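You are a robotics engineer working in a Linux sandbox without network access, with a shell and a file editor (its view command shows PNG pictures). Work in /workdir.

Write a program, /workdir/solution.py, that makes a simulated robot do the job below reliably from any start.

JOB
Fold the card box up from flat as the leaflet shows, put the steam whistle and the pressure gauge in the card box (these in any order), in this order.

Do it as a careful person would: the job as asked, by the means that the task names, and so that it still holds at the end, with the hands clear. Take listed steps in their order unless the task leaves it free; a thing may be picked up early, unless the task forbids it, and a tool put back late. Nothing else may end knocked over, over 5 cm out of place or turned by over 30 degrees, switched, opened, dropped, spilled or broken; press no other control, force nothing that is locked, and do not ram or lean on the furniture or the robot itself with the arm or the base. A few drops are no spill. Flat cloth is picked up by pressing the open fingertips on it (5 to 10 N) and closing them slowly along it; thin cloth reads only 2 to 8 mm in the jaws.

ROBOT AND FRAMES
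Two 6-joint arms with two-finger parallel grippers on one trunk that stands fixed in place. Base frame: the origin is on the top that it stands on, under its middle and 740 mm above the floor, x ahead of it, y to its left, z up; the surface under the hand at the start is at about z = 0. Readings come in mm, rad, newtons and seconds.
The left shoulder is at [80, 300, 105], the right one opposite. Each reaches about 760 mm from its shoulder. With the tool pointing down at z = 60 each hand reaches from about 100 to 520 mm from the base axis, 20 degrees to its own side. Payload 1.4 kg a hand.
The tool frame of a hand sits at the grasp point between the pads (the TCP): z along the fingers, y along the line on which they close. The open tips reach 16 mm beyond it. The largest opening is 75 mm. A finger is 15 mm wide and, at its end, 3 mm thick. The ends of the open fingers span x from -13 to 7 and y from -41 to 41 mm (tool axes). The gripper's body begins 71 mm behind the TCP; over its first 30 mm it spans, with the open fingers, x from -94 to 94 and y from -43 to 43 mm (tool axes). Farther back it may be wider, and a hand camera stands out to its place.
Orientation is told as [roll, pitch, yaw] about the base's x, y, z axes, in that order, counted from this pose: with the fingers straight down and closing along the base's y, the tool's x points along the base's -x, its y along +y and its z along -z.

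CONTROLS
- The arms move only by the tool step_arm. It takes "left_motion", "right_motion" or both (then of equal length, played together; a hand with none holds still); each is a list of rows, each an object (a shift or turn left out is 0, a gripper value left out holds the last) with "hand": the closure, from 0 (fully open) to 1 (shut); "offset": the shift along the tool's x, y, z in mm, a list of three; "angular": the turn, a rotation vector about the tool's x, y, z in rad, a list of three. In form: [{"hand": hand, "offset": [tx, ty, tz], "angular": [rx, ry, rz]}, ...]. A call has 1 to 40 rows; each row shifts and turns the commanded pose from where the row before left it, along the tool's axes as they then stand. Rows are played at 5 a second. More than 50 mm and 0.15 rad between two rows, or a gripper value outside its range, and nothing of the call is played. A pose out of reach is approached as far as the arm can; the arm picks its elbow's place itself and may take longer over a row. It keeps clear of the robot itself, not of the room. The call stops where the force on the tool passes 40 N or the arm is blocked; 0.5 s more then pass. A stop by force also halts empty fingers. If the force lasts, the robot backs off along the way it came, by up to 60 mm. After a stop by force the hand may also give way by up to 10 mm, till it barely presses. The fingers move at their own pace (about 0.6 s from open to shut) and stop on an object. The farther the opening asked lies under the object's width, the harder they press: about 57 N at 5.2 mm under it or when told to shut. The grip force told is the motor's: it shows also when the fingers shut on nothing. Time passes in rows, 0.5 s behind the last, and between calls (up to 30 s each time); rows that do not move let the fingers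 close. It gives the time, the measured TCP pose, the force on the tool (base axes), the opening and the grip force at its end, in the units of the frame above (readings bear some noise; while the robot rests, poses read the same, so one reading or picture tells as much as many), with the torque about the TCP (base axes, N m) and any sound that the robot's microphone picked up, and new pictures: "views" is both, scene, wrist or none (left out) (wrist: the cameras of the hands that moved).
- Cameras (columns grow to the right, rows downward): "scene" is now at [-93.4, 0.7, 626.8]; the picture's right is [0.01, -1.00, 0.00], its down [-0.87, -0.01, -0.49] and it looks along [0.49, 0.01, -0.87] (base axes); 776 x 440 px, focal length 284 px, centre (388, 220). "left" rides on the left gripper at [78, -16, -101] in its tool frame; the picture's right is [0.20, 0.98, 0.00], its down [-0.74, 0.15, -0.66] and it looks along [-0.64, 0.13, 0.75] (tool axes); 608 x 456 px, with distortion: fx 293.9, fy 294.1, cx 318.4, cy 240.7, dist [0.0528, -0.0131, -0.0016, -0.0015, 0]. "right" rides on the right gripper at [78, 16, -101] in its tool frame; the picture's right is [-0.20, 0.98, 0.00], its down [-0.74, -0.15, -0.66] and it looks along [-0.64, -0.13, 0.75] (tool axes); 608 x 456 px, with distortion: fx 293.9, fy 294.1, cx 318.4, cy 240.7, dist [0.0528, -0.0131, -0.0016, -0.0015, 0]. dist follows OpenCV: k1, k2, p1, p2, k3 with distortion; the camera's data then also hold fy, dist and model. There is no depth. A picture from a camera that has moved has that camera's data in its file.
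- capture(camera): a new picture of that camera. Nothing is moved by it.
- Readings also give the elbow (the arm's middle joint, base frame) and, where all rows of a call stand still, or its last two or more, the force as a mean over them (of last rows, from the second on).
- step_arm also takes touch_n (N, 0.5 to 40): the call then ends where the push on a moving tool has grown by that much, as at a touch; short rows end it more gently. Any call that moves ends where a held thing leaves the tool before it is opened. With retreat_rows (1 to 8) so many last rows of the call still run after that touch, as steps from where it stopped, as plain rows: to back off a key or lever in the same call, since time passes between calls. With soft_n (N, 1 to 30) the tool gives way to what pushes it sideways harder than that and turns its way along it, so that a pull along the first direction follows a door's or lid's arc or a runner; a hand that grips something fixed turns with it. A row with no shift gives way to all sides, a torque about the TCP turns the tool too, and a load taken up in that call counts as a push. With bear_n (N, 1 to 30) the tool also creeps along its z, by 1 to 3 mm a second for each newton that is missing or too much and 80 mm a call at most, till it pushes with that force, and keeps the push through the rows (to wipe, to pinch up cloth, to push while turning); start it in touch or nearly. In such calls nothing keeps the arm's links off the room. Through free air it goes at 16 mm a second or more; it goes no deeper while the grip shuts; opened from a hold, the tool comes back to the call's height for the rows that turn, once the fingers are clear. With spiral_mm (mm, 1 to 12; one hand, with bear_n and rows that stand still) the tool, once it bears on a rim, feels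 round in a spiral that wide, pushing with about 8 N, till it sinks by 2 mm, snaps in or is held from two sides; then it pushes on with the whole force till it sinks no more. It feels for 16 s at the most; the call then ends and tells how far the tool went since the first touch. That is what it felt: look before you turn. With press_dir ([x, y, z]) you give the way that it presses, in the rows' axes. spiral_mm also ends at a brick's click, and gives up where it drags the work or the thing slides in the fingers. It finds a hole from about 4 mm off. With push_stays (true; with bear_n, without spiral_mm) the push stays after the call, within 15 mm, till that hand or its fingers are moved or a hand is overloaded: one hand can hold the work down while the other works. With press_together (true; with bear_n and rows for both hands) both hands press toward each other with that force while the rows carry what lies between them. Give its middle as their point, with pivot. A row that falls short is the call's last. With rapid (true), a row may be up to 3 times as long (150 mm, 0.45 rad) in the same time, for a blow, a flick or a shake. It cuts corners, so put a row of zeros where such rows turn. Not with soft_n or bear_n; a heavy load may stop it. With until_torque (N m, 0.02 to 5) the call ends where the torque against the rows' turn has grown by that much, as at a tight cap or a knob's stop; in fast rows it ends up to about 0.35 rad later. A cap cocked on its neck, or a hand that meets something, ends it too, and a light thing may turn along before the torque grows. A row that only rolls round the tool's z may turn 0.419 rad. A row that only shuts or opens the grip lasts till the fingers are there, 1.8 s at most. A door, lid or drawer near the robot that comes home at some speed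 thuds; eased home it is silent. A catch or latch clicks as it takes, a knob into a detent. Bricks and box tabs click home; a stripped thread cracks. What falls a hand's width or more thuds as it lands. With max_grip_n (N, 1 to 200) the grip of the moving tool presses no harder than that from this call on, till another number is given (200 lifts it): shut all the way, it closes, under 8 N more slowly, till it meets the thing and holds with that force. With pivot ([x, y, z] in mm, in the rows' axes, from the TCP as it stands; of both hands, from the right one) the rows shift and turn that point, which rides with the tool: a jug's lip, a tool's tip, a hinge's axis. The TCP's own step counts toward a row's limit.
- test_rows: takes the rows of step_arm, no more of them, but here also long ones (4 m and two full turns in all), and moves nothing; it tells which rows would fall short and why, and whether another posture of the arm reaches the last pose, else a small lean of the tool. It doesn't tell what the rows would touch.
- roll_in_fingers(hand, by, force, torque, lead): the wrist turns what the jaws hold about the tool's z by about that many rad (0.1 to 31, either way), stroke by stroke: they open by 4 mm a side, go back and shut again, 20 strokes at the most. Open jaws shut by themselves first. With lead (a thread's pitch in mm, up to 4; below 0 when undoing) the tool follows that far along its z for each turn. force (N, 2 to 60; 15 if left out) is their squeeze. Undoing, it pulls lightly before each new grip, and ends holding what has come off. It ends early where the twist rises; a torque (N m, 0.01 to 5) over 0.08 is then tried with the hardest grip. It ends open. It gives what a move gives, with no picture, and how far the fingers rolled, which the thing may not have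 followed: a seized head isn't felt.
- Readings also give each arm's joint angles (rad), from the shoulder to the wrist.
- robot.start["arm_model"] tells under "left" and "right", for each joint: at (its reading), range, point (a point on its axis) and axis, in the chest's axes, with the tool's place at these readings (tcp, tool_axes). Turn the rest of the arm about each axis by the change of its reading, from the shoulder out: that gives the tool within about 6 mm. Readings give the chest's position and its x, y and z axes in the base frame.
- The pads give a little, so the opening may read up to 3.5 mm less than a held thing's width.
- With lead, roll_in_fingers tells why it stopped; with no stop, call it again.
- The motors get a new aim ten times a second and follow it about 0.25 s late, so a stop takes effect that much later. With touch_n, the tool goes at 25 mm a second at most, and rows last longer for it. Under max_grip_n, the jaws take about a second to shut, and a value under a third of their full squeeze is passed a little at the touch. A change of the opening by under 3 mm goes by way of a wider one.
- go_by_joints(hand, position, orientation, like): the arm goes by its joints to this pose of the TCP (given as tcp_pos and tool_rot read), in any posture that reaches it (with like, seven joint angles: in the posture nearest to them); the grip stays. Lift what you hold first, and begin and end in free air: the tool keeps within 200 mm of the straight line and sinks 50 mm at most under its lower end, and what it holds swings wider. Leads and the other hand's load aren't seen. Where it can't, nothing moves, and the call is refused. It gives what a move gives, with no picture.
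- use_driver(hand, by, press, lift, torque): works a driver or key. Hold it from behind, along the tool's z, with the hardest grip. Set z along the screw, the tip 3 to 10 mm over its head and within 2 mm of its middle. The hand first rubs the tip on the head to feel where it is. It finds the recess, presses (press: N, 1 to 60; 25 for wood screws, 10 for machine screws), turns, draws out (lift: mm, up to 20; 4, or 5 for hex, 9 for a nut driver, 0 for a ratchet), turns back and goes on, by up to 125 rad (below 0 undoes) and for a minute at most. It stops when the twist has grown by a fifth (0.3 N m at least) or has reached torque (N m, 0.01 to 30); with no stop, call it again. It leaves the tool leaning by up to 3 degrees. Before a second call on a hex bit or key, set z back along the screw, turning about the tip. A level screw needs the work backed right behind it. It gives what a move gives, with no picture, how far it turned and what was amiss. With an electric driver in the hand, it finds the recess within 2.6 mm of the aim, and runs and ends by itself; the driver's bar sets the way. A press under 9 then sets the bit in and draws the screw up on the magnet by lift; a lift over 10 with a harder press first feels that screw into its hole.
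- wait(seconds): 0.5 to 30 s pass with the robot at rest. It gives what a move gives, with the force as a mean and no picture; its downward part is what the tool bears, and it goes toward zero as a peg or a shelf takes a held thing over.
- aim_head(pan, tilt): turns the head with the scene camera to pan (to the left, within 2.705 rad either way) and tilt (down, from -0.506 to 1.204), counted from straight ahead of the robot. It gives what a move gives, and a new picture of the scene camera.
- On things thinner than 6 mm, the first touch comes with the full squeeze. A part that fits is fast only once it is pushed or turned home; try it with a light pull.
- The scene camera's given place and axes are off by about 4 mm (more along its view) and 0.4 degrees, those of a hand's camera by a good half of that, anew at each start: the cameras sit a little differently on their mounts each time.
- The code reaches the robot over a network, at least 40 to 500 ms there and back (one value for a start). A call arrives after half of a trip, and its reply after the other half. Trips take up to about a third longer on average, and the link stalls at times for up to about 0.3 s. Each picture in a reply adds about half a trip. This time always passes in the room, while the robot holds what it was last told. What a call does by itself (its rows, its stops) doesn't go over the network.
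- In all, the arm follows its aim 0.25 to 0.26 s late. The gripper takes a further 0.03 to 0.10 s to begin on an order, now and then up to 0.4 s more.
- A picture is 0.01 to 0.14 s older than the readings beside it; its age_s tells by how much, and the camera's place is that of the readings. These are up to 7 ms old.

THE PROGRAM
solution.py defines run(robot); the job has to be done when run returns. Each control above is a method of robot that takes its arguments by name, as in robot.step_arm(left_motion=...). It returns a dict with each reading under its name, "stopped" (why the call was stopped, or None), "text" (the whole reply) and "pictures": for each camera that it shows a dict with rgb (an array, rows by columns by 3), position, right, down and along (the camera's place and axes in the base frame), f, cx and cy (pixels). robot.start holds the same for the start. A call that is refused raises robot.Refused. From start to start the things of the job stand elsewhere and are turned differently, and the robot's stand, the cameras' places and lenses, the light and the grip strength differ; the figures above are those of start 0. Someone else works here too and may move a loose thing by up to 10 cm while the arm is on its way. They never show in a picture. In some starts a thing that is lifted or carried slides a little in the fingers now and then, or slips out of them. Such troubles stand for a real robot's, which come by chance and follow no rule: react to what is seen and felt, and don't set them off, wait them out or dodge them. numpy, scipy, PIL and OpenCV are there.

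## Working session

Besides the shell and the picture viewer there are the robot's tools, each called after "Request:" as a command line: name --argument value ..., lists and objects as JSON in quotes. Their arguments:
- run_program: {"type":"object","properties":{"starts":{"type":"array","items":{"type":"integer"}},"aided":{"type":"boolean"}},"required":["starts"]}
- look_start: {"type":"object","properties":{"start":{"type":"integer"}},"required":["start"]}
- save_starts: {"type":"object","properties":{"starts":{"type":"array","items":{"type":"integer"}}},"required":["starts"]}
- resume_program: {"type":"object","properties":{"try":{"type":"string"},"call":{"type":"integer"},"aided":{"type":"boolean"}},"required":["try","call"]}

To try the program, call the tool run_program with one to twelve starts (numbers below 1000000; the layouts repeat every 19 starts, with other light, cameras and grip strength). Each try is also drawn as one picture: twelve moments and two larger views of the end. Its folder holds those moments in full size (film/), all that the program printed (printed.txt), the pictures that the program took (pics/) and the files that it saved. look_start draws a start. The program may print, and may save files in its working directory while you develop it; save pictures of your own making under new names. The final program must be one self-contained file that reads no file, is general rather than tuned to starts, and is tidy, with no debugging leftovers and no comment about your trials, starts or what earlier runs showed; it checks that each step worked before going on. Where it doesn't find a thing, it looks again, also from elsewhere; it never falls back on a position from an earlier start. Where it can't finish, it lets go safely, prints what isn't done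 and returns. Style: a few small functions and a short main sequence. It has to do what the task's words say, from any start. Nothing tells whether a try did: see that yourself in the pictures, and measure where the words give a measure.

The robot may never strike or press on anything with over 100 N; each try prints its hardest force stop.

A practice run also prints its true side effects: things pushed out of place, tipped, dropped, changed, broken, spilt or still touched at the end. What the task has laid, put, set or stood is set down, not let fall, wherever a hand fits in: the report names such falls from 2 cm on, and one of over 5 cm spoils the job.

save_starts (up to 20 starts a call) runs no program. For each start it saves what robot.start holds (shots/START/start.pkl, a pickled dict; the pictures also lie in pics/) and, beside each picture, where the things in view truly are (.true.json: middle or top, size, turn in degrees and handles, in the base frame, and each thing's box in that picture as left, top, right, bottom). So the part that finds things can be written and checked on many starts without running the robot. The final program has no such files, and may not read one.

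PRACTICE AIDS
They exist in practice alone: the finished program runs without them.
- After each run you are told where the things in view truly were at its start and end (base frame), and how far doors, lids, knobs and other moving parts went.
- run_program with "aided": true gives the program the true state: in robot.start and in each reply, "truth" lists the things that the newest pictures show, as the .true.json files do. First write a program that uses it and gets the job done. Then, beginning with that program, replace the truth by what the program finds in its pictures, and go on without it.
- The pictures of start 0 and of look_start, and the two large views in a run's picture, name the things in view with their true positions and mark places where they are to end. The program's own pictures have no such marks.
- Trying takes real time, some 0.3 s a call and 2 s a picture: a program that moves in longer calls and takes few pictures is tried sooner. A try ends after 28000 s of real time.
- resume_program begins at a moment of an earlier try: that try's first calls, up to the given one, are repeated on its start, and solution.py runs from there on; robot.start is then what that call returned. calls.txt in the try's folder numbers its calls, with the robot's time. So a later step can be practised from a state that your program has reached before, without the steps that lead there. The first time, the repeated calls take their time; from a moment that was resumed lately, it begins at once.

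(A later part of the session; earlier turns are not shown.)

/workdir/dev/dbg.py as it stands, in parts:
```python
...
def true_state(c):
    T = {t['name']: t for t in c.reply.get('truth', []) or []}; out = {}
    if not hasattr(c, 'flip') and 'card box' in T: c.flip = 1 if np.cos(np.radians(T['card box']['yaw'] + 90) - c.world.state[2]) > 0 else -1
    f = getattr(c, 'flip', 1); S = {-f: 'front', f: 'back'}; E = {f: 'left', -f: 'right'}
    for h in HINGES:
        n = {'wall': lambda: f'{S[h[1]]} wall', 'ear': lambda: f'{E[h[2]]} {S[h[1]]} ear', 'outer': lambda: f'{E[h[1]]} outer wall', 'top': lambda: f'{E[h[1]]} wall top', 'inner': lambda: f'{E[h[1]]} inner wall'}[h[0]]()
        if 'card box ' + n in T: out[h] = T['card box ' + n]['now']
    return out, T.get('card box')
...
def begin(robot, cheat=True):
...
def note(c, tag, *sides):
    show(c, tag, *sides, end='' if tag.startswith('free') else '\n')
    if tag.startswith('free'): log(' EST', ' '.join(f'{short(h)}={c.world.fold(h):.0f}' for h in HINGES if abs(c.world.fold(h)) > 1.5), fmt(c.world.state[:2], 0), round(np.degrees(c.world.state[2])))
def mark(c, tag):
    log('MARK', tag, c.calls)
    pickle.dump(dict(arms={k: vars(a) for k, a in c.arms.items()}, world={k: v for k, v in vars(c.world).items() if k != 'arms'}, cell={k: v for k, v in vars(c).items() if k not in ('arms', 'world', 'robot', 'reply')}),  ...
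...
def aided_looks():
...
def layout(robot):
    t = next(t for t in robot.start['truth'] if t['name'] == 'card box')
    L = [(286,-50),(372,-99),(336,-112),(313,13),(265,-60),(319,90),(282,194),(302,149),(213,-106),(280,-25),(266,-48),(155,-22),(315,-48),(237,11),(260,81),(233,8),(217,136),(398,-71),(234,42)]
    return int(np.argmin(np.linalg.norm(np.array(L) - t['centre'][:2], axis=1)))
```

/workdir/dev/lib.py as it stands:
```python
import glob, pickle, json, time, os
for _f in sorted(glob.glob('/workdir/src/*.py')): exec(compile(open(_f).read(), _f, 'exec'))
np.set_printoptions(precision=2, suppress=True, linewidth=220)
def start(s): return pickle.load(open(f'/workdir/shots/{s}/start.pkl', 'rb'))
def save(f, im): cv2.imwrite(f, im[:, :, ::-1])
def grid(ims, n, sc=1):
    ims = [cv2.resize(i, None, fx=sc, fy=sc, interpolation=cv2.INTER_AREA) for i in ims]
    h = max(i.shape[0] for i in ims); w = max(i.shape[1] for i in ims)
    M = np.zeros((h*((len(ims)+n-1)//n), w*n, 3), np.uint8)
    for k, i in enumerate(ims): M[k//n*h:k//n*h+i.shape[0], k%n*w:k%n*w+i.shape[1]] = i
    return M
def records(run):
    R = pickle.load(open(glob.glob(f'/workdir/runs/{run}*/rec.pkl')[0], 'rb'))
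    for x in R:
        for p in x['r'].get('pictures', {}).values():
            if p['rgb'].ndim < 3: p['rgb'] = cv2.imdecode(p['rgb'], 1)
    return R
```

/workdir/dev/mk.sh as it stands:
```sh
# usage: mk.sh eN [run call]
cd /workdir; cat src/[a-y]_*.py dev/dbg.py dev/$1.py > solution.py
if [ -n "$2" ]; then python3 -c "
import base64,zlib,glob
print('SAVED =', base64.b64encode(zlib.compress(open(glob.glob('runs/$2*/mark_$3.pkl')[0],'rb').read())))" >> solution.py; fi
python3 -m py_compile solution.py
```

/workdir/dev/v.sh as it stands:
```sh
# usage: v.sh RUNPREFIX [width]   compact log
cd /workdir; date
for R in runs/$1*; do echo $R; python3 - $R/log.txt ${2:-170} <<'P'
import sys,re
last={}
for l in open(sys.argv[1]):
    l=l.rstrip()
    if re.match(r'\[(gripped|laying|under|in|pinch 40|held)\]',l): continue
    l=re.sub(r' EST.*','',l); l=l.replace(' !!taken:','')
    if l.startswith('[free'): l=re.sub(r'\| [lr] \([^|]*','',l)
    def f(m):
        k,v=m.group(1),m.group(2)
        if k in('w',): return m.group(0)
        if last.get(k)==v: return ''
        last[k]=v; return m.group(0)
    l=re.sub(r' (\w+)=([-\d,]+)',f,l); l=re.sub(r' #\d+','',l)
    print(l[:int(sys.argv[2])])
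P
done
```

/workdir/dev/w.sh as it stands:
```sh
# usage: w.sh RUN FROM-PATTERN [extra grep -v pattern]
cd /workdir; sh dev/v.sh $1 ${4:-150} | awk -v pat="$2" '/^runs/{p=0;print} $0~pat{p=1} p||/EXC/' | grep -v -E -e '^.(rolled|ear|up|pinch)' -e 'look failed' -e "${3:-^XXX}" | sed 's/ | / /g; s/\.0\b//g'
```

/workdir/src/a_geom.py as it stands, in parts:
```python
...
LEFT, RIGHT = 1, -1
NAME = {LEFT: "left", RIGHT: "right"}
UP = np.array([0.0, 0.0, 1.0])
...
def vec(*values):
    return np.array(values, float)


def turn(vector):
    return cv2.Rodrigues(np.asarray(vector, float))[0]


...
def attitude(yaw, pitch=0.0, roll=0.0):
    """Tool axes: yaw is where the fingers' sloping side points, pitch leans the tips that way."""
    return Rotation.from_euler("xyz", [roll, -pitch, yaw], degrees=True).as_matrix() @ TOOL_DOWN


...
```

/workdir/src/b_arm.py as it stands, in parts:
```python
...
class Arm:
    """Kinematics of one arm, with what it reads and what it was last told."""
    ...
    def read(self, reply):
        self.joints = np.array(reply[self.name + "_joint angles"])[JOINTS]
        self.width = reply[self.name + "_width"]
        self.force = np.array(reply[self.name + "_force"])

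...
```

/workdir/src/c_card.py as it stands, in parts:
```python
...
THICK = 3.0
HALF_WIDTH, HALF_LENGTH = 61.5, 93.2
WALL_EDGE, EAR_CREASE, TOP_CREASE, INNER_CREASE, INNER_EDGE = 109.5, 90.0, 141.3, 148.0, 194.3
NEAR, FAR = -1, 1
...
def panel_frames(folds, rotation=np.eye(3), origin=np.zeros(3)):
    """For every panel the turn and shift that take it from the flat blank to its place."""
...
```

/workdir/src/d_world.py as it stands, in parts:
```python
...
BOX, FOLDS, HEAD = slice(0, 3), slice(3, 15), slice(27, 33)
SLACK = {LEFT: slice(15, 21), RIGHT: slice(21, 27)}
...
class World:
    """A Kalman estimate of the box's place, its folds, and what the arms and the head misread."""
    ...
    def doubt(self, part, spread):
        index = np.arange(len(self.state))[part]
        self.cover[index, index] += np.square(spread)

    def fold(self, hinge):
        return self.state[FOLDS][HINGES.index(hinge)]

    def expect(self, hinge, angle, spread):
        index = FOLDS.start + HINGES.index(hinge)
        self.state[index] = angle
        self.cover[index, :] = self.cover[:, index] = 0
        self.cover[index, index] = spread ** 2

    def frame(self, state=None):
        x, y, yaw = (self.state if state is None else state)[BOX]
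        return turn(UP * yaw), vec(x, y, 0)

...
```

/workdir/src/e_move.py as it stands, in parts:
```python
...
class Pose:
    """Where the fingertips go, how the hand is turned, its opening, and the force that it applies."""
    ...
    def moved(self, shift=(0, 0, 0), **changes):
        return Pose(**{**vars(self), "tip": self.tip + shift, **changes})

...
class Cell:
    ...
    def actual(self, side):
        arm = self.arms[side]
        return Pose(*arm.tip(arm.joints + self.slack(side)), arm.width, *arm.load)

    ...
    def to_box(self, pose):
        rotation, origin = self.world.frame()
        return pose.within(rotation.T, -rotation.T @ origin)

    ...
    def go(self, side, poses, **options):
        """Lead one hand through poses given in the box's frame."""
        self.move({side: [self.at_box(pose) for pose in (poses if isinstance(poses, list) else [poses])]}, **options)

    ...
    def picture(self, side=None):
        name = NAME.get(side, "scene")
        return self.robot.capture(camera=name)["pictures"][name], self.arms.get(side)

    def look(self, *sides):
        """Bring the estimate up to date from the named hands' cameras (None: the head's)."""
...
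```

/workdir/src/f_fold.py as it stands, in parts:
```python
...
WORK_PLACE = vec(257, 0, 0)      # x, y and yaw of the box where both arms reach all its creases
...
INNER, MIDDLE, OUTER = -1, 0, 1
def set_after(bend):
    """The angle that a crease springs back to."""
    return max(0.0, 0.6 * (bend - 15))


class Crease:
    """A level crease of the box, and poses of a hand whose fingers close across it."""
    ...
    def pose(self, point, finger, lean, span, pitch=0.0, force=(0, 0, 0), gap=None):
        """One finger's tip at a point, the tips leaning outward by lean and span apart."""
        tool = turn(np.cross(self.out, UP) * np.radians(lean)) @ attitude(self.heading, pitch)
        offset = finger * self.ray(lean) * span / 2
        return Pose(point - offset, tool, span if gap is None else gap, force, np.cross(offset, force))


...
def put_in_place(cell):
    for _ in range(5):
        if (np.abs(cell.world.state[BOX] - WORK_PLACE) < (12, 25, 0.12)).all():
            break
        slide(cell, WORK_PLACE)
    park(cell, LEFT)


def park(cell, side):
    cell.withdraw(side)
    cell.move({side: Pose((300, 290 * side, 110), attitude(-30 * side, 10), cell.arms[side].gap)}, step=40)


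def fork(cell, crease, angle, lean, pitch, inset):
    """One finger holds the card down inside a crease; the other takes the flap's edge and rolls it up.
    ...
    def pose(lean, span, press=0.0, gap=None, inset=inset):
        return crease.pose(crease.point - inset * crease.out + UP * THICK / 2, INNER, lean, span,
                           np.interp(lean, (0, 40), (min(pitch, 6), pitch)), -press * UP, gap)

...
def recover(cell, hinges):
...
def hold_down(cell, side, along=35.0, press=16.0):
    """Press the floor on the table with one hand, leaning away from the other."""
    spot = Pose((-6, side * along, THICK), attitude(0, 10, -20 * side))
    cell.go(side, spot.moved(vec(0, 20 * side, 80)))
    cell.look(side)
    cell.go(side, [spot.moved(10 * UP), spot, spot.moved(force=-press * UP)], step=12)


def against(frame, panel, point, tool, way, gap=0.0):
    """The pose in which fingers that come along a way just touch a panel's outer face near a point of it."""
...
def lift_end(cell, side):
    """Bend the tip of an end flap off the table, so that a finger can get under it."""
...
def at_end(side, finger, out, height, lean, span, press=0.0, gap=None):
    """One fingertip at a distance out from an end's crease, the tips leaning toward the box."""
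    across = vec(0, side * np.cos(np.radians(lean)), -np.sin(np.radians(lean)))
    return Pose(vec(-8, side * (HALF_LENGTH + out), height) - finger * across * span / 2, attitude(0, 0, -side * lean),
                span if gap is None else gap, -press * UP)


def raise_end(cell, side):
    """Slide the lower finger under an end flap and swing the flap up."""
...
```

View /tmp/leaf.png

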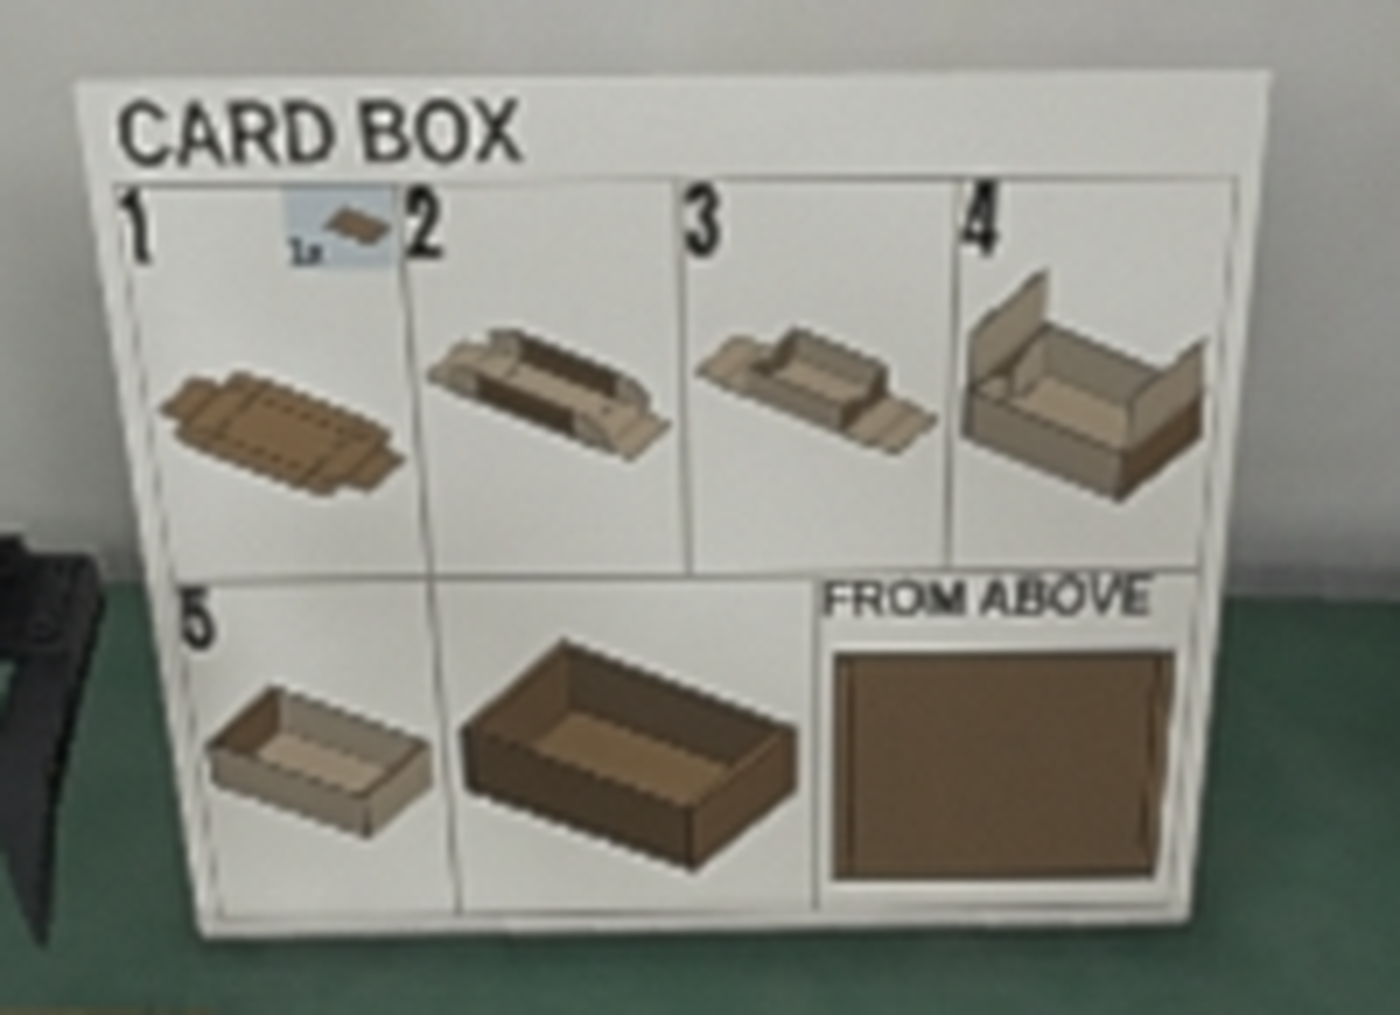

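View /workdir/runs/038_start9/film.png

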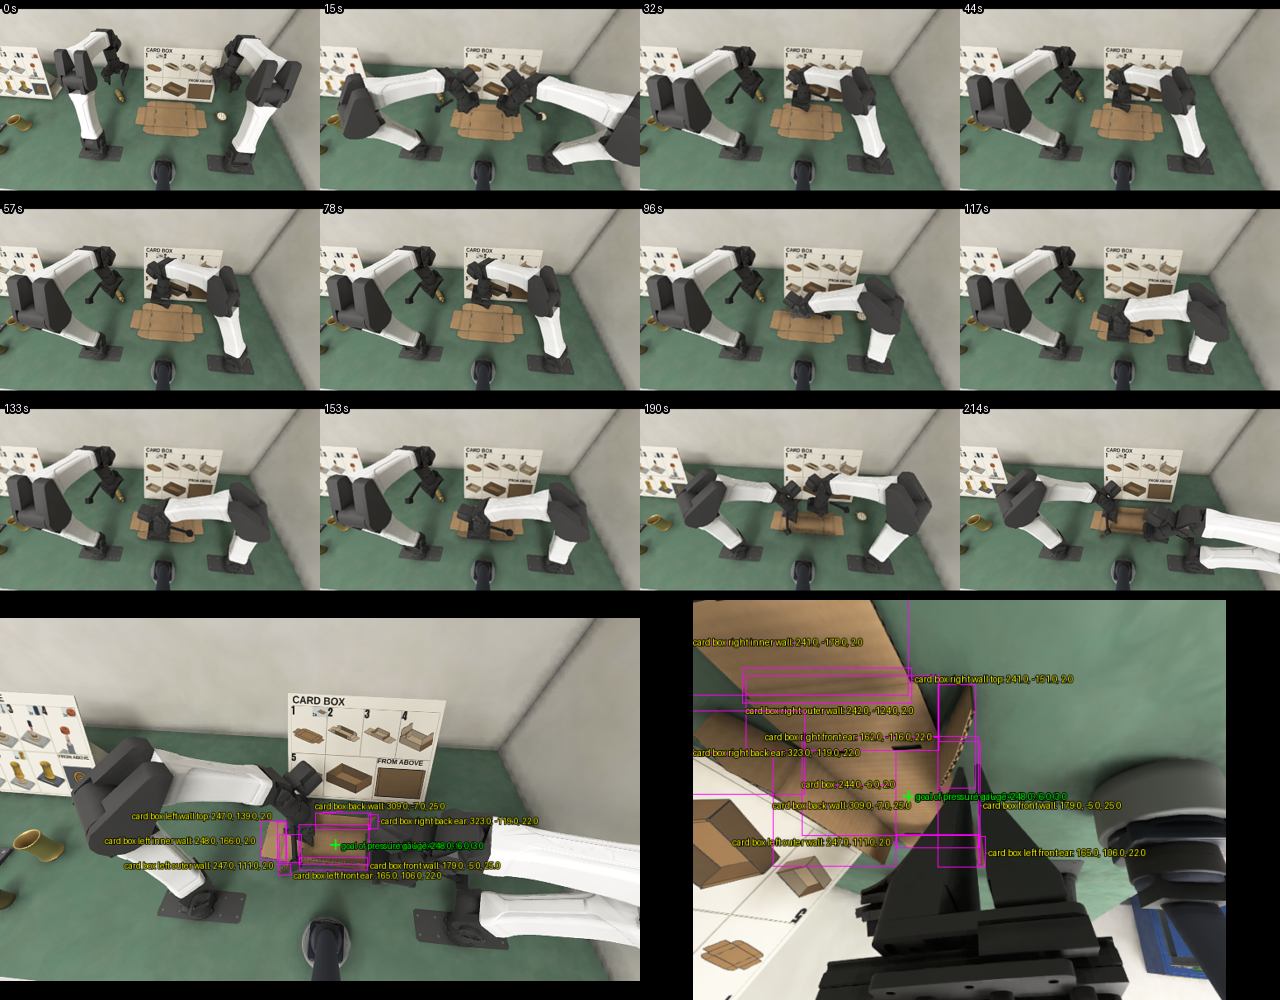

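```bash
cd /workdir && cat dev/e19.py | head -80; sh dev/w.sh 034 'MARK ears' | head -90
```

```text
def stroke(cell, wall, grip, press, pitch, inset, share, lean0=-3):
    side = RIGHT; arm = cell.arms[side]
    crease = Crease(side, (wall * HALF_WIDTH, 0, THICK / 2), (wall, 0, 0), 90, 48, 45); span = inset + 48
    def pose(lean, span, press=0.0, gap=None):
        return crease.pose(crease.point - inset * crease.out + UP * THICK / 2, INNER, lean, span, pitch, -press * UP, gap)
    wide = min(span + 9, 75)
    cell.go(side, pose(lean0, wide).moved(16 * UP)); cell.look(side)
    cell.go(side, pose(lean0, wide).moved(4 * UP), step=5); cell.settle(side)
    cell.go(side, [pose(lean0, wide), pose(lean0, wide, 12).moved(torque=(0, 0, 0)), pose(lean0, span, 12, 0)], step=4, rest=6, max_grip_n=3)
    w0 = arm.width; firm = pose(lean0, arm.width, press, 0)
    cell.go(side, firm.moved(torque=firm.torque * share), max_grip_n=6, rest=0)
    cell.go(side, firm.moved(torque=firm.torque * share), max_grip_n=grip, rest=2)
    w1 = arm.width; g = cell.reply['right_grasp_force']
    cell.go(side, [pose(p, w1 - 1, press, 0) for p in (2, 7, 11)], step=14, rest=1, max_grip_n=grip)
    f, b = true_state(cell)
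    log(f'STROKE wall {wall} grip {grip} press {press} pitch {pitch} inset {inset} share {share} lean0 {lean0}: w {w0:.0f} {w1:.0f} {arm.width:.0f} gf {g} -> {f.get(("wall", wall))} x {b and b["centre"][0]}')
    cell.go(side, [pose(0, arm.width + 6, 5), pose(0, 70).moved(20 * UP)], step=10)
    flat = Pose((wall * 98, 0, 3), attitude(90, 6))
    cell.go(side, [flat.moved(20 * UP, gap=20), flat.moved(force=-10 * UP, gap=20), flat.moved(20 * UP, gap=20)], step=10)
    cell.world.doubt(BOX, vec(5, 5, .02))
def strokes(c):
    for wall in (FAR, NEAR):
        for args in [(11, 24, 6, 10, .33), (11, 24, 0, 10, .33), (17, 30, 0, 14, .33), (17, 30, 6, 14, .33), (24, 31, 0, 16, .33), (17, 30, 0, 14, 1), (7, 20, 0, 10, .33),
                     (17, 30, 0, 14, .33, -6), (11, 24, -4, 10, .33), (11, 24, 0, 10, .33, -6), (14, 30, 2, 14, 0)]:
            try: stroke(c, wall, *args)
            except Trouble as t: log('STROKE', args, str(t)[:70]); recover(c, [])
        c.withdraw(RIGHT); put_in_place(c)
def roll(cell, side, variant):
    steps = [(-14, 80, 54, 56), (-38, 62, 42, 54, 1), (-40, 43, 25, 46, 4), (-36, 30, 10, 39, 5), (-27, 26, 3, 29, 3)]
    cell.go(side, [at_end(side, INNER, *step) for step in ((105, 52, 52, 40), (66, 56, 52, 40), (24, 82, 54, 48))], step=15, max_grip_n=200)
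    cell.go(side, [at_end(side, INNER, *step) for step in steps], step=8)
    note(cell, f'V{variant}', side)
    P = lambda *a: at_end(side, INNER, *a)
    if variant in (1, 2, 3):
        grip, press, lean = {1: (8, 22, 0), 2: (14, 32, 0), 3: (8, 22, -9)}[variant]
        cell.go(side, [P(-17, 26, 0, 19), P(-9, 26, lean, 11, 0, 0)], step=8, rest=5, max_grip_n=grip); note(cell, 'shut', side)
        cell.go(side, P(-9, 15, lean, 11, press, 0), step=4, rest=2, max_grip_n=grip); note(cell, 'down', side)
        cell.go(side, P(-9, 3, lean, 11, press, 0), step=4, rest=2, max_grip_n=grip); note(cell, 'down', side)
    if variant == 4:
        for z, p, f in ((26, 0, 0), (24, 4, 5), (14, 10, 8), (4, 12, 8)):
            cell.go(side, P(-8, z, 0, 13).moved(force=(0, side * f, -p)), step=5, rest=2); note(cell, 'down', side)
    if variant == 5:
        cell.go(side, [P(-17, 14, 0, 19).moved((16, 0, 0)), P(-9, 10, 3, 12).moved((16, 0, 0))], step=8, rest=2); note(cell, 'shut', side)
        top = Pose((-32, side * 88, 54), attitude(0, 0, side * 58))
        cell.go(-side, [top.moved((0, -side * 90, 25)), top.moved((0, -side * 20, 16)), top.moved((0, 0, 8))], step=15); note(cell, 'over', -side)
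        for p in (6, 14, 24):
            cell.go(-side, top.moved(force=-p * UP), step=4, rest=2); note(cell, 'top', -side)
        cell.go(-side, [top.moved((0, 0, 10)), top.moved((0, -side * 90, 25))], step=15)
    cell.go(side, P(-16, 14, 0, 26), rest=3, max_grip_n=200)
    cell.go(side, P(-16, 75, 0, 26), step=15)
    cell.go(side, at_end(side, INNER, 105, 85, 40, 40))
    note(cell, "free", side)
    if variant == 5: hold_down(cell, -side)
    return true_state(cell)[0].get(('outer', side), 0) > 80
def end(c, side, order):
    lift_end(c, side)
    c.go(side, Pose((0, 200 * side, 70), attitude(0, 10), 36))
    hold_down(c, -side); raise_end(c, side)
    for v in order:
        try:
            if roll(c, side, v): break
        except Trouble as t:
            note(c, str(t)[:60], side); recover(c, []); park(c, side); hold_down(c, -side)
    park(c, side); park(c, -side); c.look(None); note(c, 'free done')
def main(robot):
    global ENOUGH
    c = begin(robot); aided_looks(); L = layout(robot)
    put_in_place(c)
    if L in (9, 10): return strokes(c)
    ENOUGH = 64 if L == 0 else 76
    raise_wall(c, FAR); raise_wall(c, NEAR); park(c, RIGHT); put_in_place(c); park(c, RIGHT); mark(c, 'walls')
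    fold_ears(c, RIGHT); fold_ears(c, LEFT); c.look(None); mark(c, 'ears')
    end(c, RIGHT, (1, 2, 3, 4, 5)); end(c, LEFT, (5, 4, 3, 2, 1))
runs/034_start0
MARK ears 179
[free] 291s F=70 efl=81 efr=81 ir=8 box=272,12,2,-87,0
[free] 311s efr=81 or=35 tr=2 ir=10
[V1] 319s r (-7,-72,51) e(1,8,26) F(-1,-3,17) w=30 N=66 F=64 enr=128 efr=130 or=104 tr=21 ir=57
[shut] 321s r (-6,-74,52) e(2,15,26) F(1,-1,15) w=25 enr=129 or=103 tr=24 ir=54
[stopped in row 7 (right hand): the force on the tool passed ] 323s r (-9,-74,52) e(0,0,0) F(0,0,5) w=26 N=65 enr=130 tr=26 ir=52 box=271,12,2,-88
EXC Trouble('a pose was out of reach') [('run', 1045), ('main', 1144), ('end', 1134), ('recover', 829), ('withdraw', 638), ('move', 590), ('play', 621
runs/034_start10
runs/034_start15
MARK ears 241
[free] 405s F=76 efr=80 box=263,8,2,90,0
[free] 426s enr=77 efr=80 or=32 ir=11
[V1] 434s r (-8,-76,47) e(-0,4,21) F(-1,-4,14) w=30 N=69 enr=94 efr=96 or=92 tr=12 ir=88
[shut] 437s r (-7,-79,47) e(1,11,21) F(0,0,8) w=30 N=70 enr=92 efr=92 or=91 tr=13 ir=90
[down] 439s r (-9,-82,36) e(-1,8,21) F(-1,-1,35) w=29 N=71 efr=94 ir=97
[stopped in row 4 (right hand): the force on the tool passed ] 440s r (-12,-80,43) e(0,0,0) F(1,-0,4) w=35 N=72 enr=89 efr=89 or=88 tr=20 ir=91 bo
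EXC Trouble('a pose was out of reach') [('run', 1045), ('main', 1144), ('end', 1134), ('recover', 829), ('withdraw', 638), ('move', 590), ('play', 621
runs/034_start9
```

```bash
cd /workdir && grep -n -E 'free lay|MARK|lay 125' runs/038_start0/log.txt | cut -c1-330; grep -B3 'MARK walls' runs/038_start0/log.txt | cut -c1-300; grep -l wait dev/e*.py; python3 - <<'E'
exec(open('dev/lib.py').read())
R=records('038_start0')
for x in R:
    if 160<=x['n']<=185:
        w=World({}); w.state=x['state']
        a=Arm.__new__(Arm); vars(a).update(x['arms'][-1]); a.read(x['r']) if 'right_joint angles' in x['r'] else None
        tip,tool=a.tip(a.joints+x['state'][SLACK[-1]]); Rm,o=w.frame()
        print(x['n'],x['name'],(tip-o)@Rm, x['state'][:5], {k:v for k,v in x['true'][0].items() if k[0]=='wall'}, np.degrees(x['state'][SLACK[-1]]))
E
```

```text
30:MARK walls 158
31:[lay 125] 220s #165 | r (31,-74,28) e(-12,-6,-5) F(7,-0,5) w=0 | N=71 F=138 efl=-6 efr=-6 box=255,-4,2,-90,0
37:[free lay] 231s #171 | r (76,-68,84) e(-3,0,-1) F(1,-0,0) w=0 | N=71 F=94 efl=-42 efr=-42 box=254,-5,2,-90,0 EST N=70 F=94 efl=-42 efr=-42 (260,-3) 2
38:[lay 125] 239s #175 | r (-10,-63,31) e(34,5,-3) F(-2,-1,-0) w=0 | N=71 F=94 efl=-42 efr=-42 box=254,-5,2,-90,0
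43:[free lay] 250s #181 | r (-72,-67,83) e(-1,-1,0) F(0,-0,-1) w=0 | N=67 F=94 efl=-42 efr=-42 box=254,-5,2,-90,0 EST N=68 F=93 efl=-42 efr=-44 (260,-3) 2
61:MARK ears 223
[pinch 46] 177s #136 | r (-60,4,7) e(-2,4,3) F(-4,1,12) w=2 | N=134 F=71 box=240,3,2,-81,0
[free] 181s #139 | r (-71,-1,68) e(-2,-0,-0) F(0,-0,-1) w=40 | N=71 F=71 box=241,3,2,-81,0 EST N=69 F=71 (244,3) 9
[free slid] 200s #156 | l (30,100,81) e(-1,1,-1) F(-1,1,-0) w=0 | r (10,-97,84) e(-0,-2,0) F(-1,0,-1) w=0 | N=71 F=71 box=256,-4,2,-89,0 EST N=70 F=71 (260,-4) 2
MARK walls 158
dev/e10.py
dev/e11.py
dev/e4.py
dev/e6.py
dev/e8.py
dev/e9.py
160 capture [  30.2  -287.21  109.2 ] [259.59  -3.51   0.03  69.82  70.58] {('wall', -1): 70.7, ('wall', 1): 70.9} [ 1.58 -2.5   2.05 -3.95  1.12  2.39]
161 step_arm [  30.4  -287.21  109.53] [259.59  -3.5    0.03  69.73  70.51] {('wall', -1): 70.7, ('wall', 1): 70.9} [ 1.6  -2.52  2.05 -3.94  1.14  2.41]
162 step_arm [ 86.17 -68.03  77.85] [259.59  -3.5    0.03  69.73  70.51] {('wall', -1): 70.7, ('wall', 1): 70.9} [ 1.6  -2.52  2.05 -3.94  1.14  2.41]
163 capture [ 86.17 -68.03  77.85] [259.59  -3.5    0.03  69.73  70.51] {('wall', -1): 70.7, ('wall', 1): 70.9} [ 1.6  -2.52  2.05 -3.94  1.14  2.41]
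164 step_arm [ 88.87 -66.61  28.31] [259.85  -3.3    0.03  69.72  70.46] {('wall', -1): 70.7, ('wall', 1): 70.9} [ 1.37 -2.66  3.2  -4.82  1.45  2.25]
165 step_arm [ 30.92 -73.94  28.2 ] [259.85  -3.3    0.03  69.72  70.46] {('wall', -1): 70.7, ('wall', 1): 70.9} [ 1.37 -2.66  3.2  -4.82  1.45  2.25]
166 step_arm [ 29.57 -73.1   24.81] [259.85  -3.3    0.03  69.72  70.46] {('wall', -1): 70.7, ('wall', 1): 137.6} [ 1.37 -2.66  3.2  -4.82  1.45  2.25]
167 step_arm [ 27.4  -72.45  20.89] [259.85  -3.3    0.03  69.72  70.46] {('wall', -1): 70.7, ('wall', 1): 143.2} [ 1.37 -2.66  3.2  -4.82  1.45  2.25]
168 step_arm [ 24.42 -72.3   14.4 ] [259.85  -3.3    0.03  69.72  70.46] {('wall', -1): 70.7, ('wall', 1): 149.5} [ 1.37 -2.66  3.2  -4.82  1.45  2.25]
169 step_arm [ 22.96 -74.63  10.36] [259.85  -3.3    0.03  69.72  70.46] {('wall', -1): 70.7, ('wall', 1): 160.7} [ 1.37 -2.66  3.2  -4.82  1.45  2.25]
170 step_arm [ 76.   -67.68  84.03] [259.85  -3.3    0.03  69.72  70.46] {('wall', -1): 70.7, ('wall', 1): 161.3} [ 1.37 -2.66  3.2  -4.82  1.45  2.25]
171 capture [ 76.   -67.68  84.03] [259.85  -3.3    0.03  69.72  84.  ] {('wall', -1): 70.7, ('wall', 1): 93.6} [ 1.37 -2.66  3.2  -4.82  1.45  2.25]
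172 step_arm [-93.2  -64.95  77.69] [259.85  -3.3    0.03  69.72  93.6 ] {('wall', -1): 70.7, ('wall', 1): 93.6} [ 1.37 -2.66  3.2  -4.82  1.45  2.25]
173 capture [-93.2  -64.95  77.69] [259.85  -3.3    0.03  69.72  93.6 ] {('wall', -1): 70.7, ('wall', 1): 93.6} [ 1.37 -2.66  3.2  -4.82  1.45  2.25]
174 step_arm [-93.22 -68.59  26.54] [260.03  -3.23   0.03  69.8   93.29] {('wall', -1): 70.7, ('wall', 1): 93.6} [ 3.07 -1.75  2.01 -4.12  1.67  2.45]
175 step_arm [ -9.86 -62.68  31.06] [260.03  -3.23   0.03  69.8   93.29] {('wall', -1): 70.7, ('wall', 1): 93.6} [ 3.07 -1.75  2.01 -4.12  1.67  2.45]
176 step_arm [-14.02 -64.57  12.73] [260.03  -3.23   0.03  69.8   93.29] {('wall', -1): 71.0, ('wall', 1): 93.6} [ 3.07 -1.75  2.01 -4.12  1.67  2.45]
177 step_arm [-23.63 -72.22   2.27] [260.03  -3.23   0.03  69.8   93.29] {('wall', -1): 71.0, ('wall', 1): 93.6} [ 3.07 -1.75  2.01 -4.12  1.67  2.45]
178 step_arm [-23.85 -72.93   1.72] [260.03  -3.23   0.03  69.8   93.29] {('wall', -1): 71.0, ('wall', 1): 93.6} [ 3.07 -1.75  2.01 -4.12  1.67  2.45]
179 step_arm [-23.79 -73.45   1.57] [260.03  -3.23   0.03  69.8   93.29] {('wall', -1): 71.0, ('wall', 1): 93.6} [ 3.07 -1.75  2.01 -4.12  1.67  2.45]
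180 step_arm [-79.32 -69.01  85.09] [260.03  -3.23   0.03  69.8   93.29] {('wall', -1): 71.0, ('wall', 1): 93.6} [ 3.07 -1.75  2.01 -4.12  1.67  2.45]
181 capture [-79.32 -69.01  85.09] [260.03  -3.23   0.03  84.    93.29] {('wall', -1): 66.7, ('wall', 1): 93.6} [ 3.07 -1.75  2.01 -4.12  1.67  2.45]
182 step_arm [ -81.93 -128.76   63.4 ] [260.04  -3.15   0.03  67.57  93.27] {('wall', -1): 66.7, ('wall', 1): 93.6} [ 1.63 -0.6   1.43 -4.82  1.25  1.47]
183 capture [ -81.93 -128.76   63.4 ] [260.04  -3.15   0.03  67.57  93.27] {('wall', -1): 66.7, ('wall', 1): 93.6} [ 1.63 -0.6   1.43 -4.82  1.25  1.47]
184 step_arm [ -82.95 -130.95   11.28] [260.86  -2.62   0.03  67.51  93.26] {('wall', -1): 66.7, ('wall', 1): 93.6} [ 1.72 -1.91  1.15 -3.67  0.67  1.16]
185 step_arm [ -62.18 -111.06   17.11] [260.86  -2.62   0.03  67.51  93.26] {('wall', -1): 66.7, ('wall', 1): 93.6} [ 1.72 -1.91  1.15 -3.67  0.67  1.16]
```

```bash
cd /workdir && cat > dev/e23.py <<'E'
def lay_down(cell, wall, press=25.0):
    side, hinge = RIGHT, ("wall", wall)
    def behind(angle, back=0.0):
        frame = panel_frames({hinge: angle})[hinge]
        tool = turn(np.radians([0, wall * np.interp(angle, (70, 130), (20, 0)), 0])) @ attitude(-90 * side, 12)
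        point = vec(wall * (HALF_WIDTH + np.interp(angle, (50, 90, 130, 150), (36, 30, 32, 37))), 68 * side, 0)
        return against(frame, hinge, point, tool, frame[0][:, 2]).moved(-back * frame[0][:, 2])
    def pushing(angle):
        steep = np.radians(np.clip(1.4 * (angle - 90), 0, 90))
        return behind(angle).moved(force=np.interp(angle, (70, 125, 145), (0, 8, 13)) * vec(-wall * np.cos(steep), 0, -np.sin(steep)))
    cell.go(side, behind(cell.world.fold(hinge), 12).moved(50 * UP))
    cell.look(side)
    start = cell.world.fold(hinge)
    cell.go(side, behind(start, 12), step=15)
    cell.go(side, [pushing(a) for a in np.linspace(start, 125, 6)], step=6); note(cell, 'lay 125', side)
    cell.go(side, [pushing(a) for a in (135, 145)], step=4, rest=2); note(cell, 'lay 145', side)
    off = cell.to_box(cell.actual(side)).tip[0] - behind(145).tip[0]
    cell.go(side, behind(155).moved((-0.7 * off + 3, 0, 0), force=-press * UP), step=4, rest=4); note(cell, f'lay {press}', side)
    cell.go(side, [pushing(a) for a in (145, 130, 115, 100)] + [behind(85), behind(85, 10), behind(85, 10).moved(50 * UP)], step=10)
    cell.world.expect(hinge, 86, 5)
    for end in NAME: cell.world.expect(("ear", wall, end), -38 if press > 20 else -15, 8)
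    cell.look(side, None); note(cell, 'free lay', side)
def raise_wall(cell, wall, enough=45):
    side, hinge = RIGHT, ("wall", wall)
    crease = Crease(side, (wall * HALF_WIDTH, 0, THICK / 2), (wall, 0, 0), -90 * side, WALL_EDGE - HALF_WIDTH, 45)
    cell.go(side, crease.pose(crease.point + 75 * UP, INNER, 0, 70, 10))
    cell.look(side)
    for _ in range(12):
        angle = cell.world.fold(hinge)
        if angle > enough:
            return
        if cell.world.state[0] < WORK_PLACE[0] - 40:
            park(cell, side)
            put_in_place(cell)
        try:
            bend = fork(cell, crease, angle, 30 if angle < 3 else 40, 6 if wall == FAR else 25, 13 if angle < 15 else 10)
            cell.world.expect(hinge, max(angle, set_after(bend)), 8)
            cell.world.doubt(BOX, vec(6, 6, 0.03))
            cell.look(side, None)
            note(cell, "free", side)
        except Trouble as trouble:
            note(cell, str(trouble)[:60], side)
            recover(cell, [hinge])
def fold_ear(cell, hinge, bend=158.0):
    _, wall, side = hinge
    def behind(angle, back=0.0):
        frame = panel_frames({("wall", wall): cell.world.fold(("wall", wall)), hinge: angle})[hinge]
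        way = frame[0][:, 2] * (1, 1, 0) / np.linalg.norm(frame[0][:2, 2])
        point = vec(wall * (HALF_WIDTH + 15), side * (EAR_CREASE + np.interp(angle, (-30, 0, 45, 100), (36, 42, 42, 35))), 0)
        heading = side * (np.clip(105 - angle, 0, 45) if wall == NEAR else -np.clip(90 - angle, 0, 75))
        tilt = np.interp(angle, (40, 150), (-8, 5) if wall == NEAR else (4, -20))
        tool = turn(np.radians([-12 * side * np.clip(angle / 40, 0, 1), tilt, 0])) @ attitude(heading)
        return against(frame, hinge, point, tool, way).moved(-back * way)
    cell.go(side, behind(cell.world.fold(hinge), 14).moved(55 * UP))
    cell.look(side)
    start = cell.world.fold(hinge)
    cell.go(side, [behind(start, 14).moved(45 * UP), behind(start, 14)], step=15); note(cell, "behind", side)
    cell.go(side, [behind(angle) for angle in np.linspace(start, bend, 14)], step=8, rest=3)
    note(cell, "swept", side)
    cell.go(side, [behind(angle) for angle in np.arange(bend, set_after(bend), -15)] + [behind(set_after(bend), 6)], step=12)
    cell.go(side, behind(set_after(bend), 6).moved(55 * UP))
    cell.world.expect(hinge, set_after(bend), 12)
    cell.world.doubt(BOX, vec(2, 2, 0.03))
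    cell.look(side)
    note(cell, "free ear", side)
def clicked(c, side):
    c.picture(None)
    f = true_state(c)[0]
    return f.get(('outer', side), 0) > 80 and f.get(('top', side), 0) > 60
def roll(cell, side, variant):
    steps = [(-14, 80, 54, 56), (-38, 62, 42, 54, 1), (-40, 43, 25, 46, 4), (-36, 28, 12, 39, 5), (-27, 20, 5, 29, 4), (-17, 16, 3, 19, 3)]
    P = lambda *a: at_end(side, INNER, *a)
    cell.go(side, [P(*step) for step in ((105, 52, 52, 40), (66, 56, 52, 40), (24, 82, 54, 48))], step=15, max_grip_n=200)
    for step in steps:
        cell.go(side, P(*step), step=8, rest=2)
        if step[0] in (-36, -17): note(cell, str(step[:2]), side)
    if variant == 0:
        cell.go(side, P(-9, 14, 2, 11, 2, 0), step=8, rest=5, max_grip_n=14); note(cell, 'shut', side)
        cell.go(side, P(-9, 14, 2, 11, 2, 0), rest=4, max_grip_n=200); note(cell, 'hard', side)
    if variant == 1:
        for z, p, f in ((22, 0, 2), (22, 2, 7), (12, 8, 9), (4, 10, 9)):
            cell.go(side, P(-8, z, 0, 16).moved(force=(0, side * f, -p)), step=5, rest=2); note(cell, 'down', side)
    if variant == 2:
        cell.go(side, P(-9, 14, 2, 11, 8, 0), step=8, rest=5, max_grip_n=25); note(cell, 'shut', side)
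        here = cell.to_box(cell.actual(-side))
        cell.go(-side, [here.moved(force=(0, 0, 0)), here.moved(60 * UP, force=(0, 0, 0)), here.moved((0, -side * 120, 80), force=(0, 0, 0))], step=15, max_grip_n=25)
        for lean in (-12, -22, 0):
            cell.go(side, P(-9, 14, lean, 11, 12, 0), step=4, rest=2, max_grip_n=25); note(cell, f'lean {lean}', side)
    cell.picture(side)
    cell.go(side, P(-9, 14, 0, 11, 0, cell.arms[side].gap))
    cell.go(side, P(-16, 14, 0, 26), rest=3, max_grip_n=200); note(cell, 'open', side)
    cell.go(side, P(-16, 75, 0, 26), step=15)
    cell.go(side, P(105, 85, 40, 40))
    done = clicked(cell, side)
    note(cell, "free", side)
    return done
def main(robot):
    c = begin(robot); aided_looks(); L = layout(robot)
    put_in_place(c)
    raise_wall(c, FAR); raise_wall(c, NEAR); park(c, RIGHT); put_in_place(c); park(c, RIGHT); mark(c, 'walls')
    hold_down(c, LEFT, 55, 20)
    for wall in (FAR, NEAR):
        for _ in range(3):
            try: lay_down(c, wall, 18 if L == 10 else 25)
            except Trouble as t: note(c, str(t)[:60], RIGHT); recover(c, []); hold_down(c, LEFT, 55, 20)
            if c.world.fold(('wall', wall)) > 76: break
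    for side in (RIGHT, LEFT):
        if side == LEFT: hold_down(c, -side, 55, 20)
        for wall in (NEAR, FAR):
            for _ in range(3):
                try: fold_ear(c, ("ear", wall, side))
                except Trouble as t: note(c, str(t)[:60], side); recover(c, []); hold_down(c, -side, 55, 20)
                if c.world.fold(("ear", wall, side)) > 72: break
        park(c, side); park(c, -side)
    c.look(None); mark(c, 'ears')
    for side in (RIGHT, LEFT):
        hold_down(c, -side, 40, 20)
        lift_end(c, side)
        c.go(side, Pose((0, 200 * side, 70), attitude(0, 10), 36))
        raise_end(c, side)
        for variant in (0, 1, 2):
            try:
                if roll(c, side, variant): break
            except Trouble as t:
                note(c, str(t)[:60], side); recover(c, []); park(c, side); hold_down(c, -side, 40, 20)
        park(c, side); park(c, -side); c.look(None); note(c, 'free done')
E
sh dev/mk.sh e23 && python3 dev/dry.py 0
```

```text
107 lines; 259 calls

[free done] 259s #259 |  EST N=86 F=86 enl=86 efl=86 enr=86 efr=86 ol=48 tl=14 il=16 or=48 tr=14 ir=16 (257,0) 0
```

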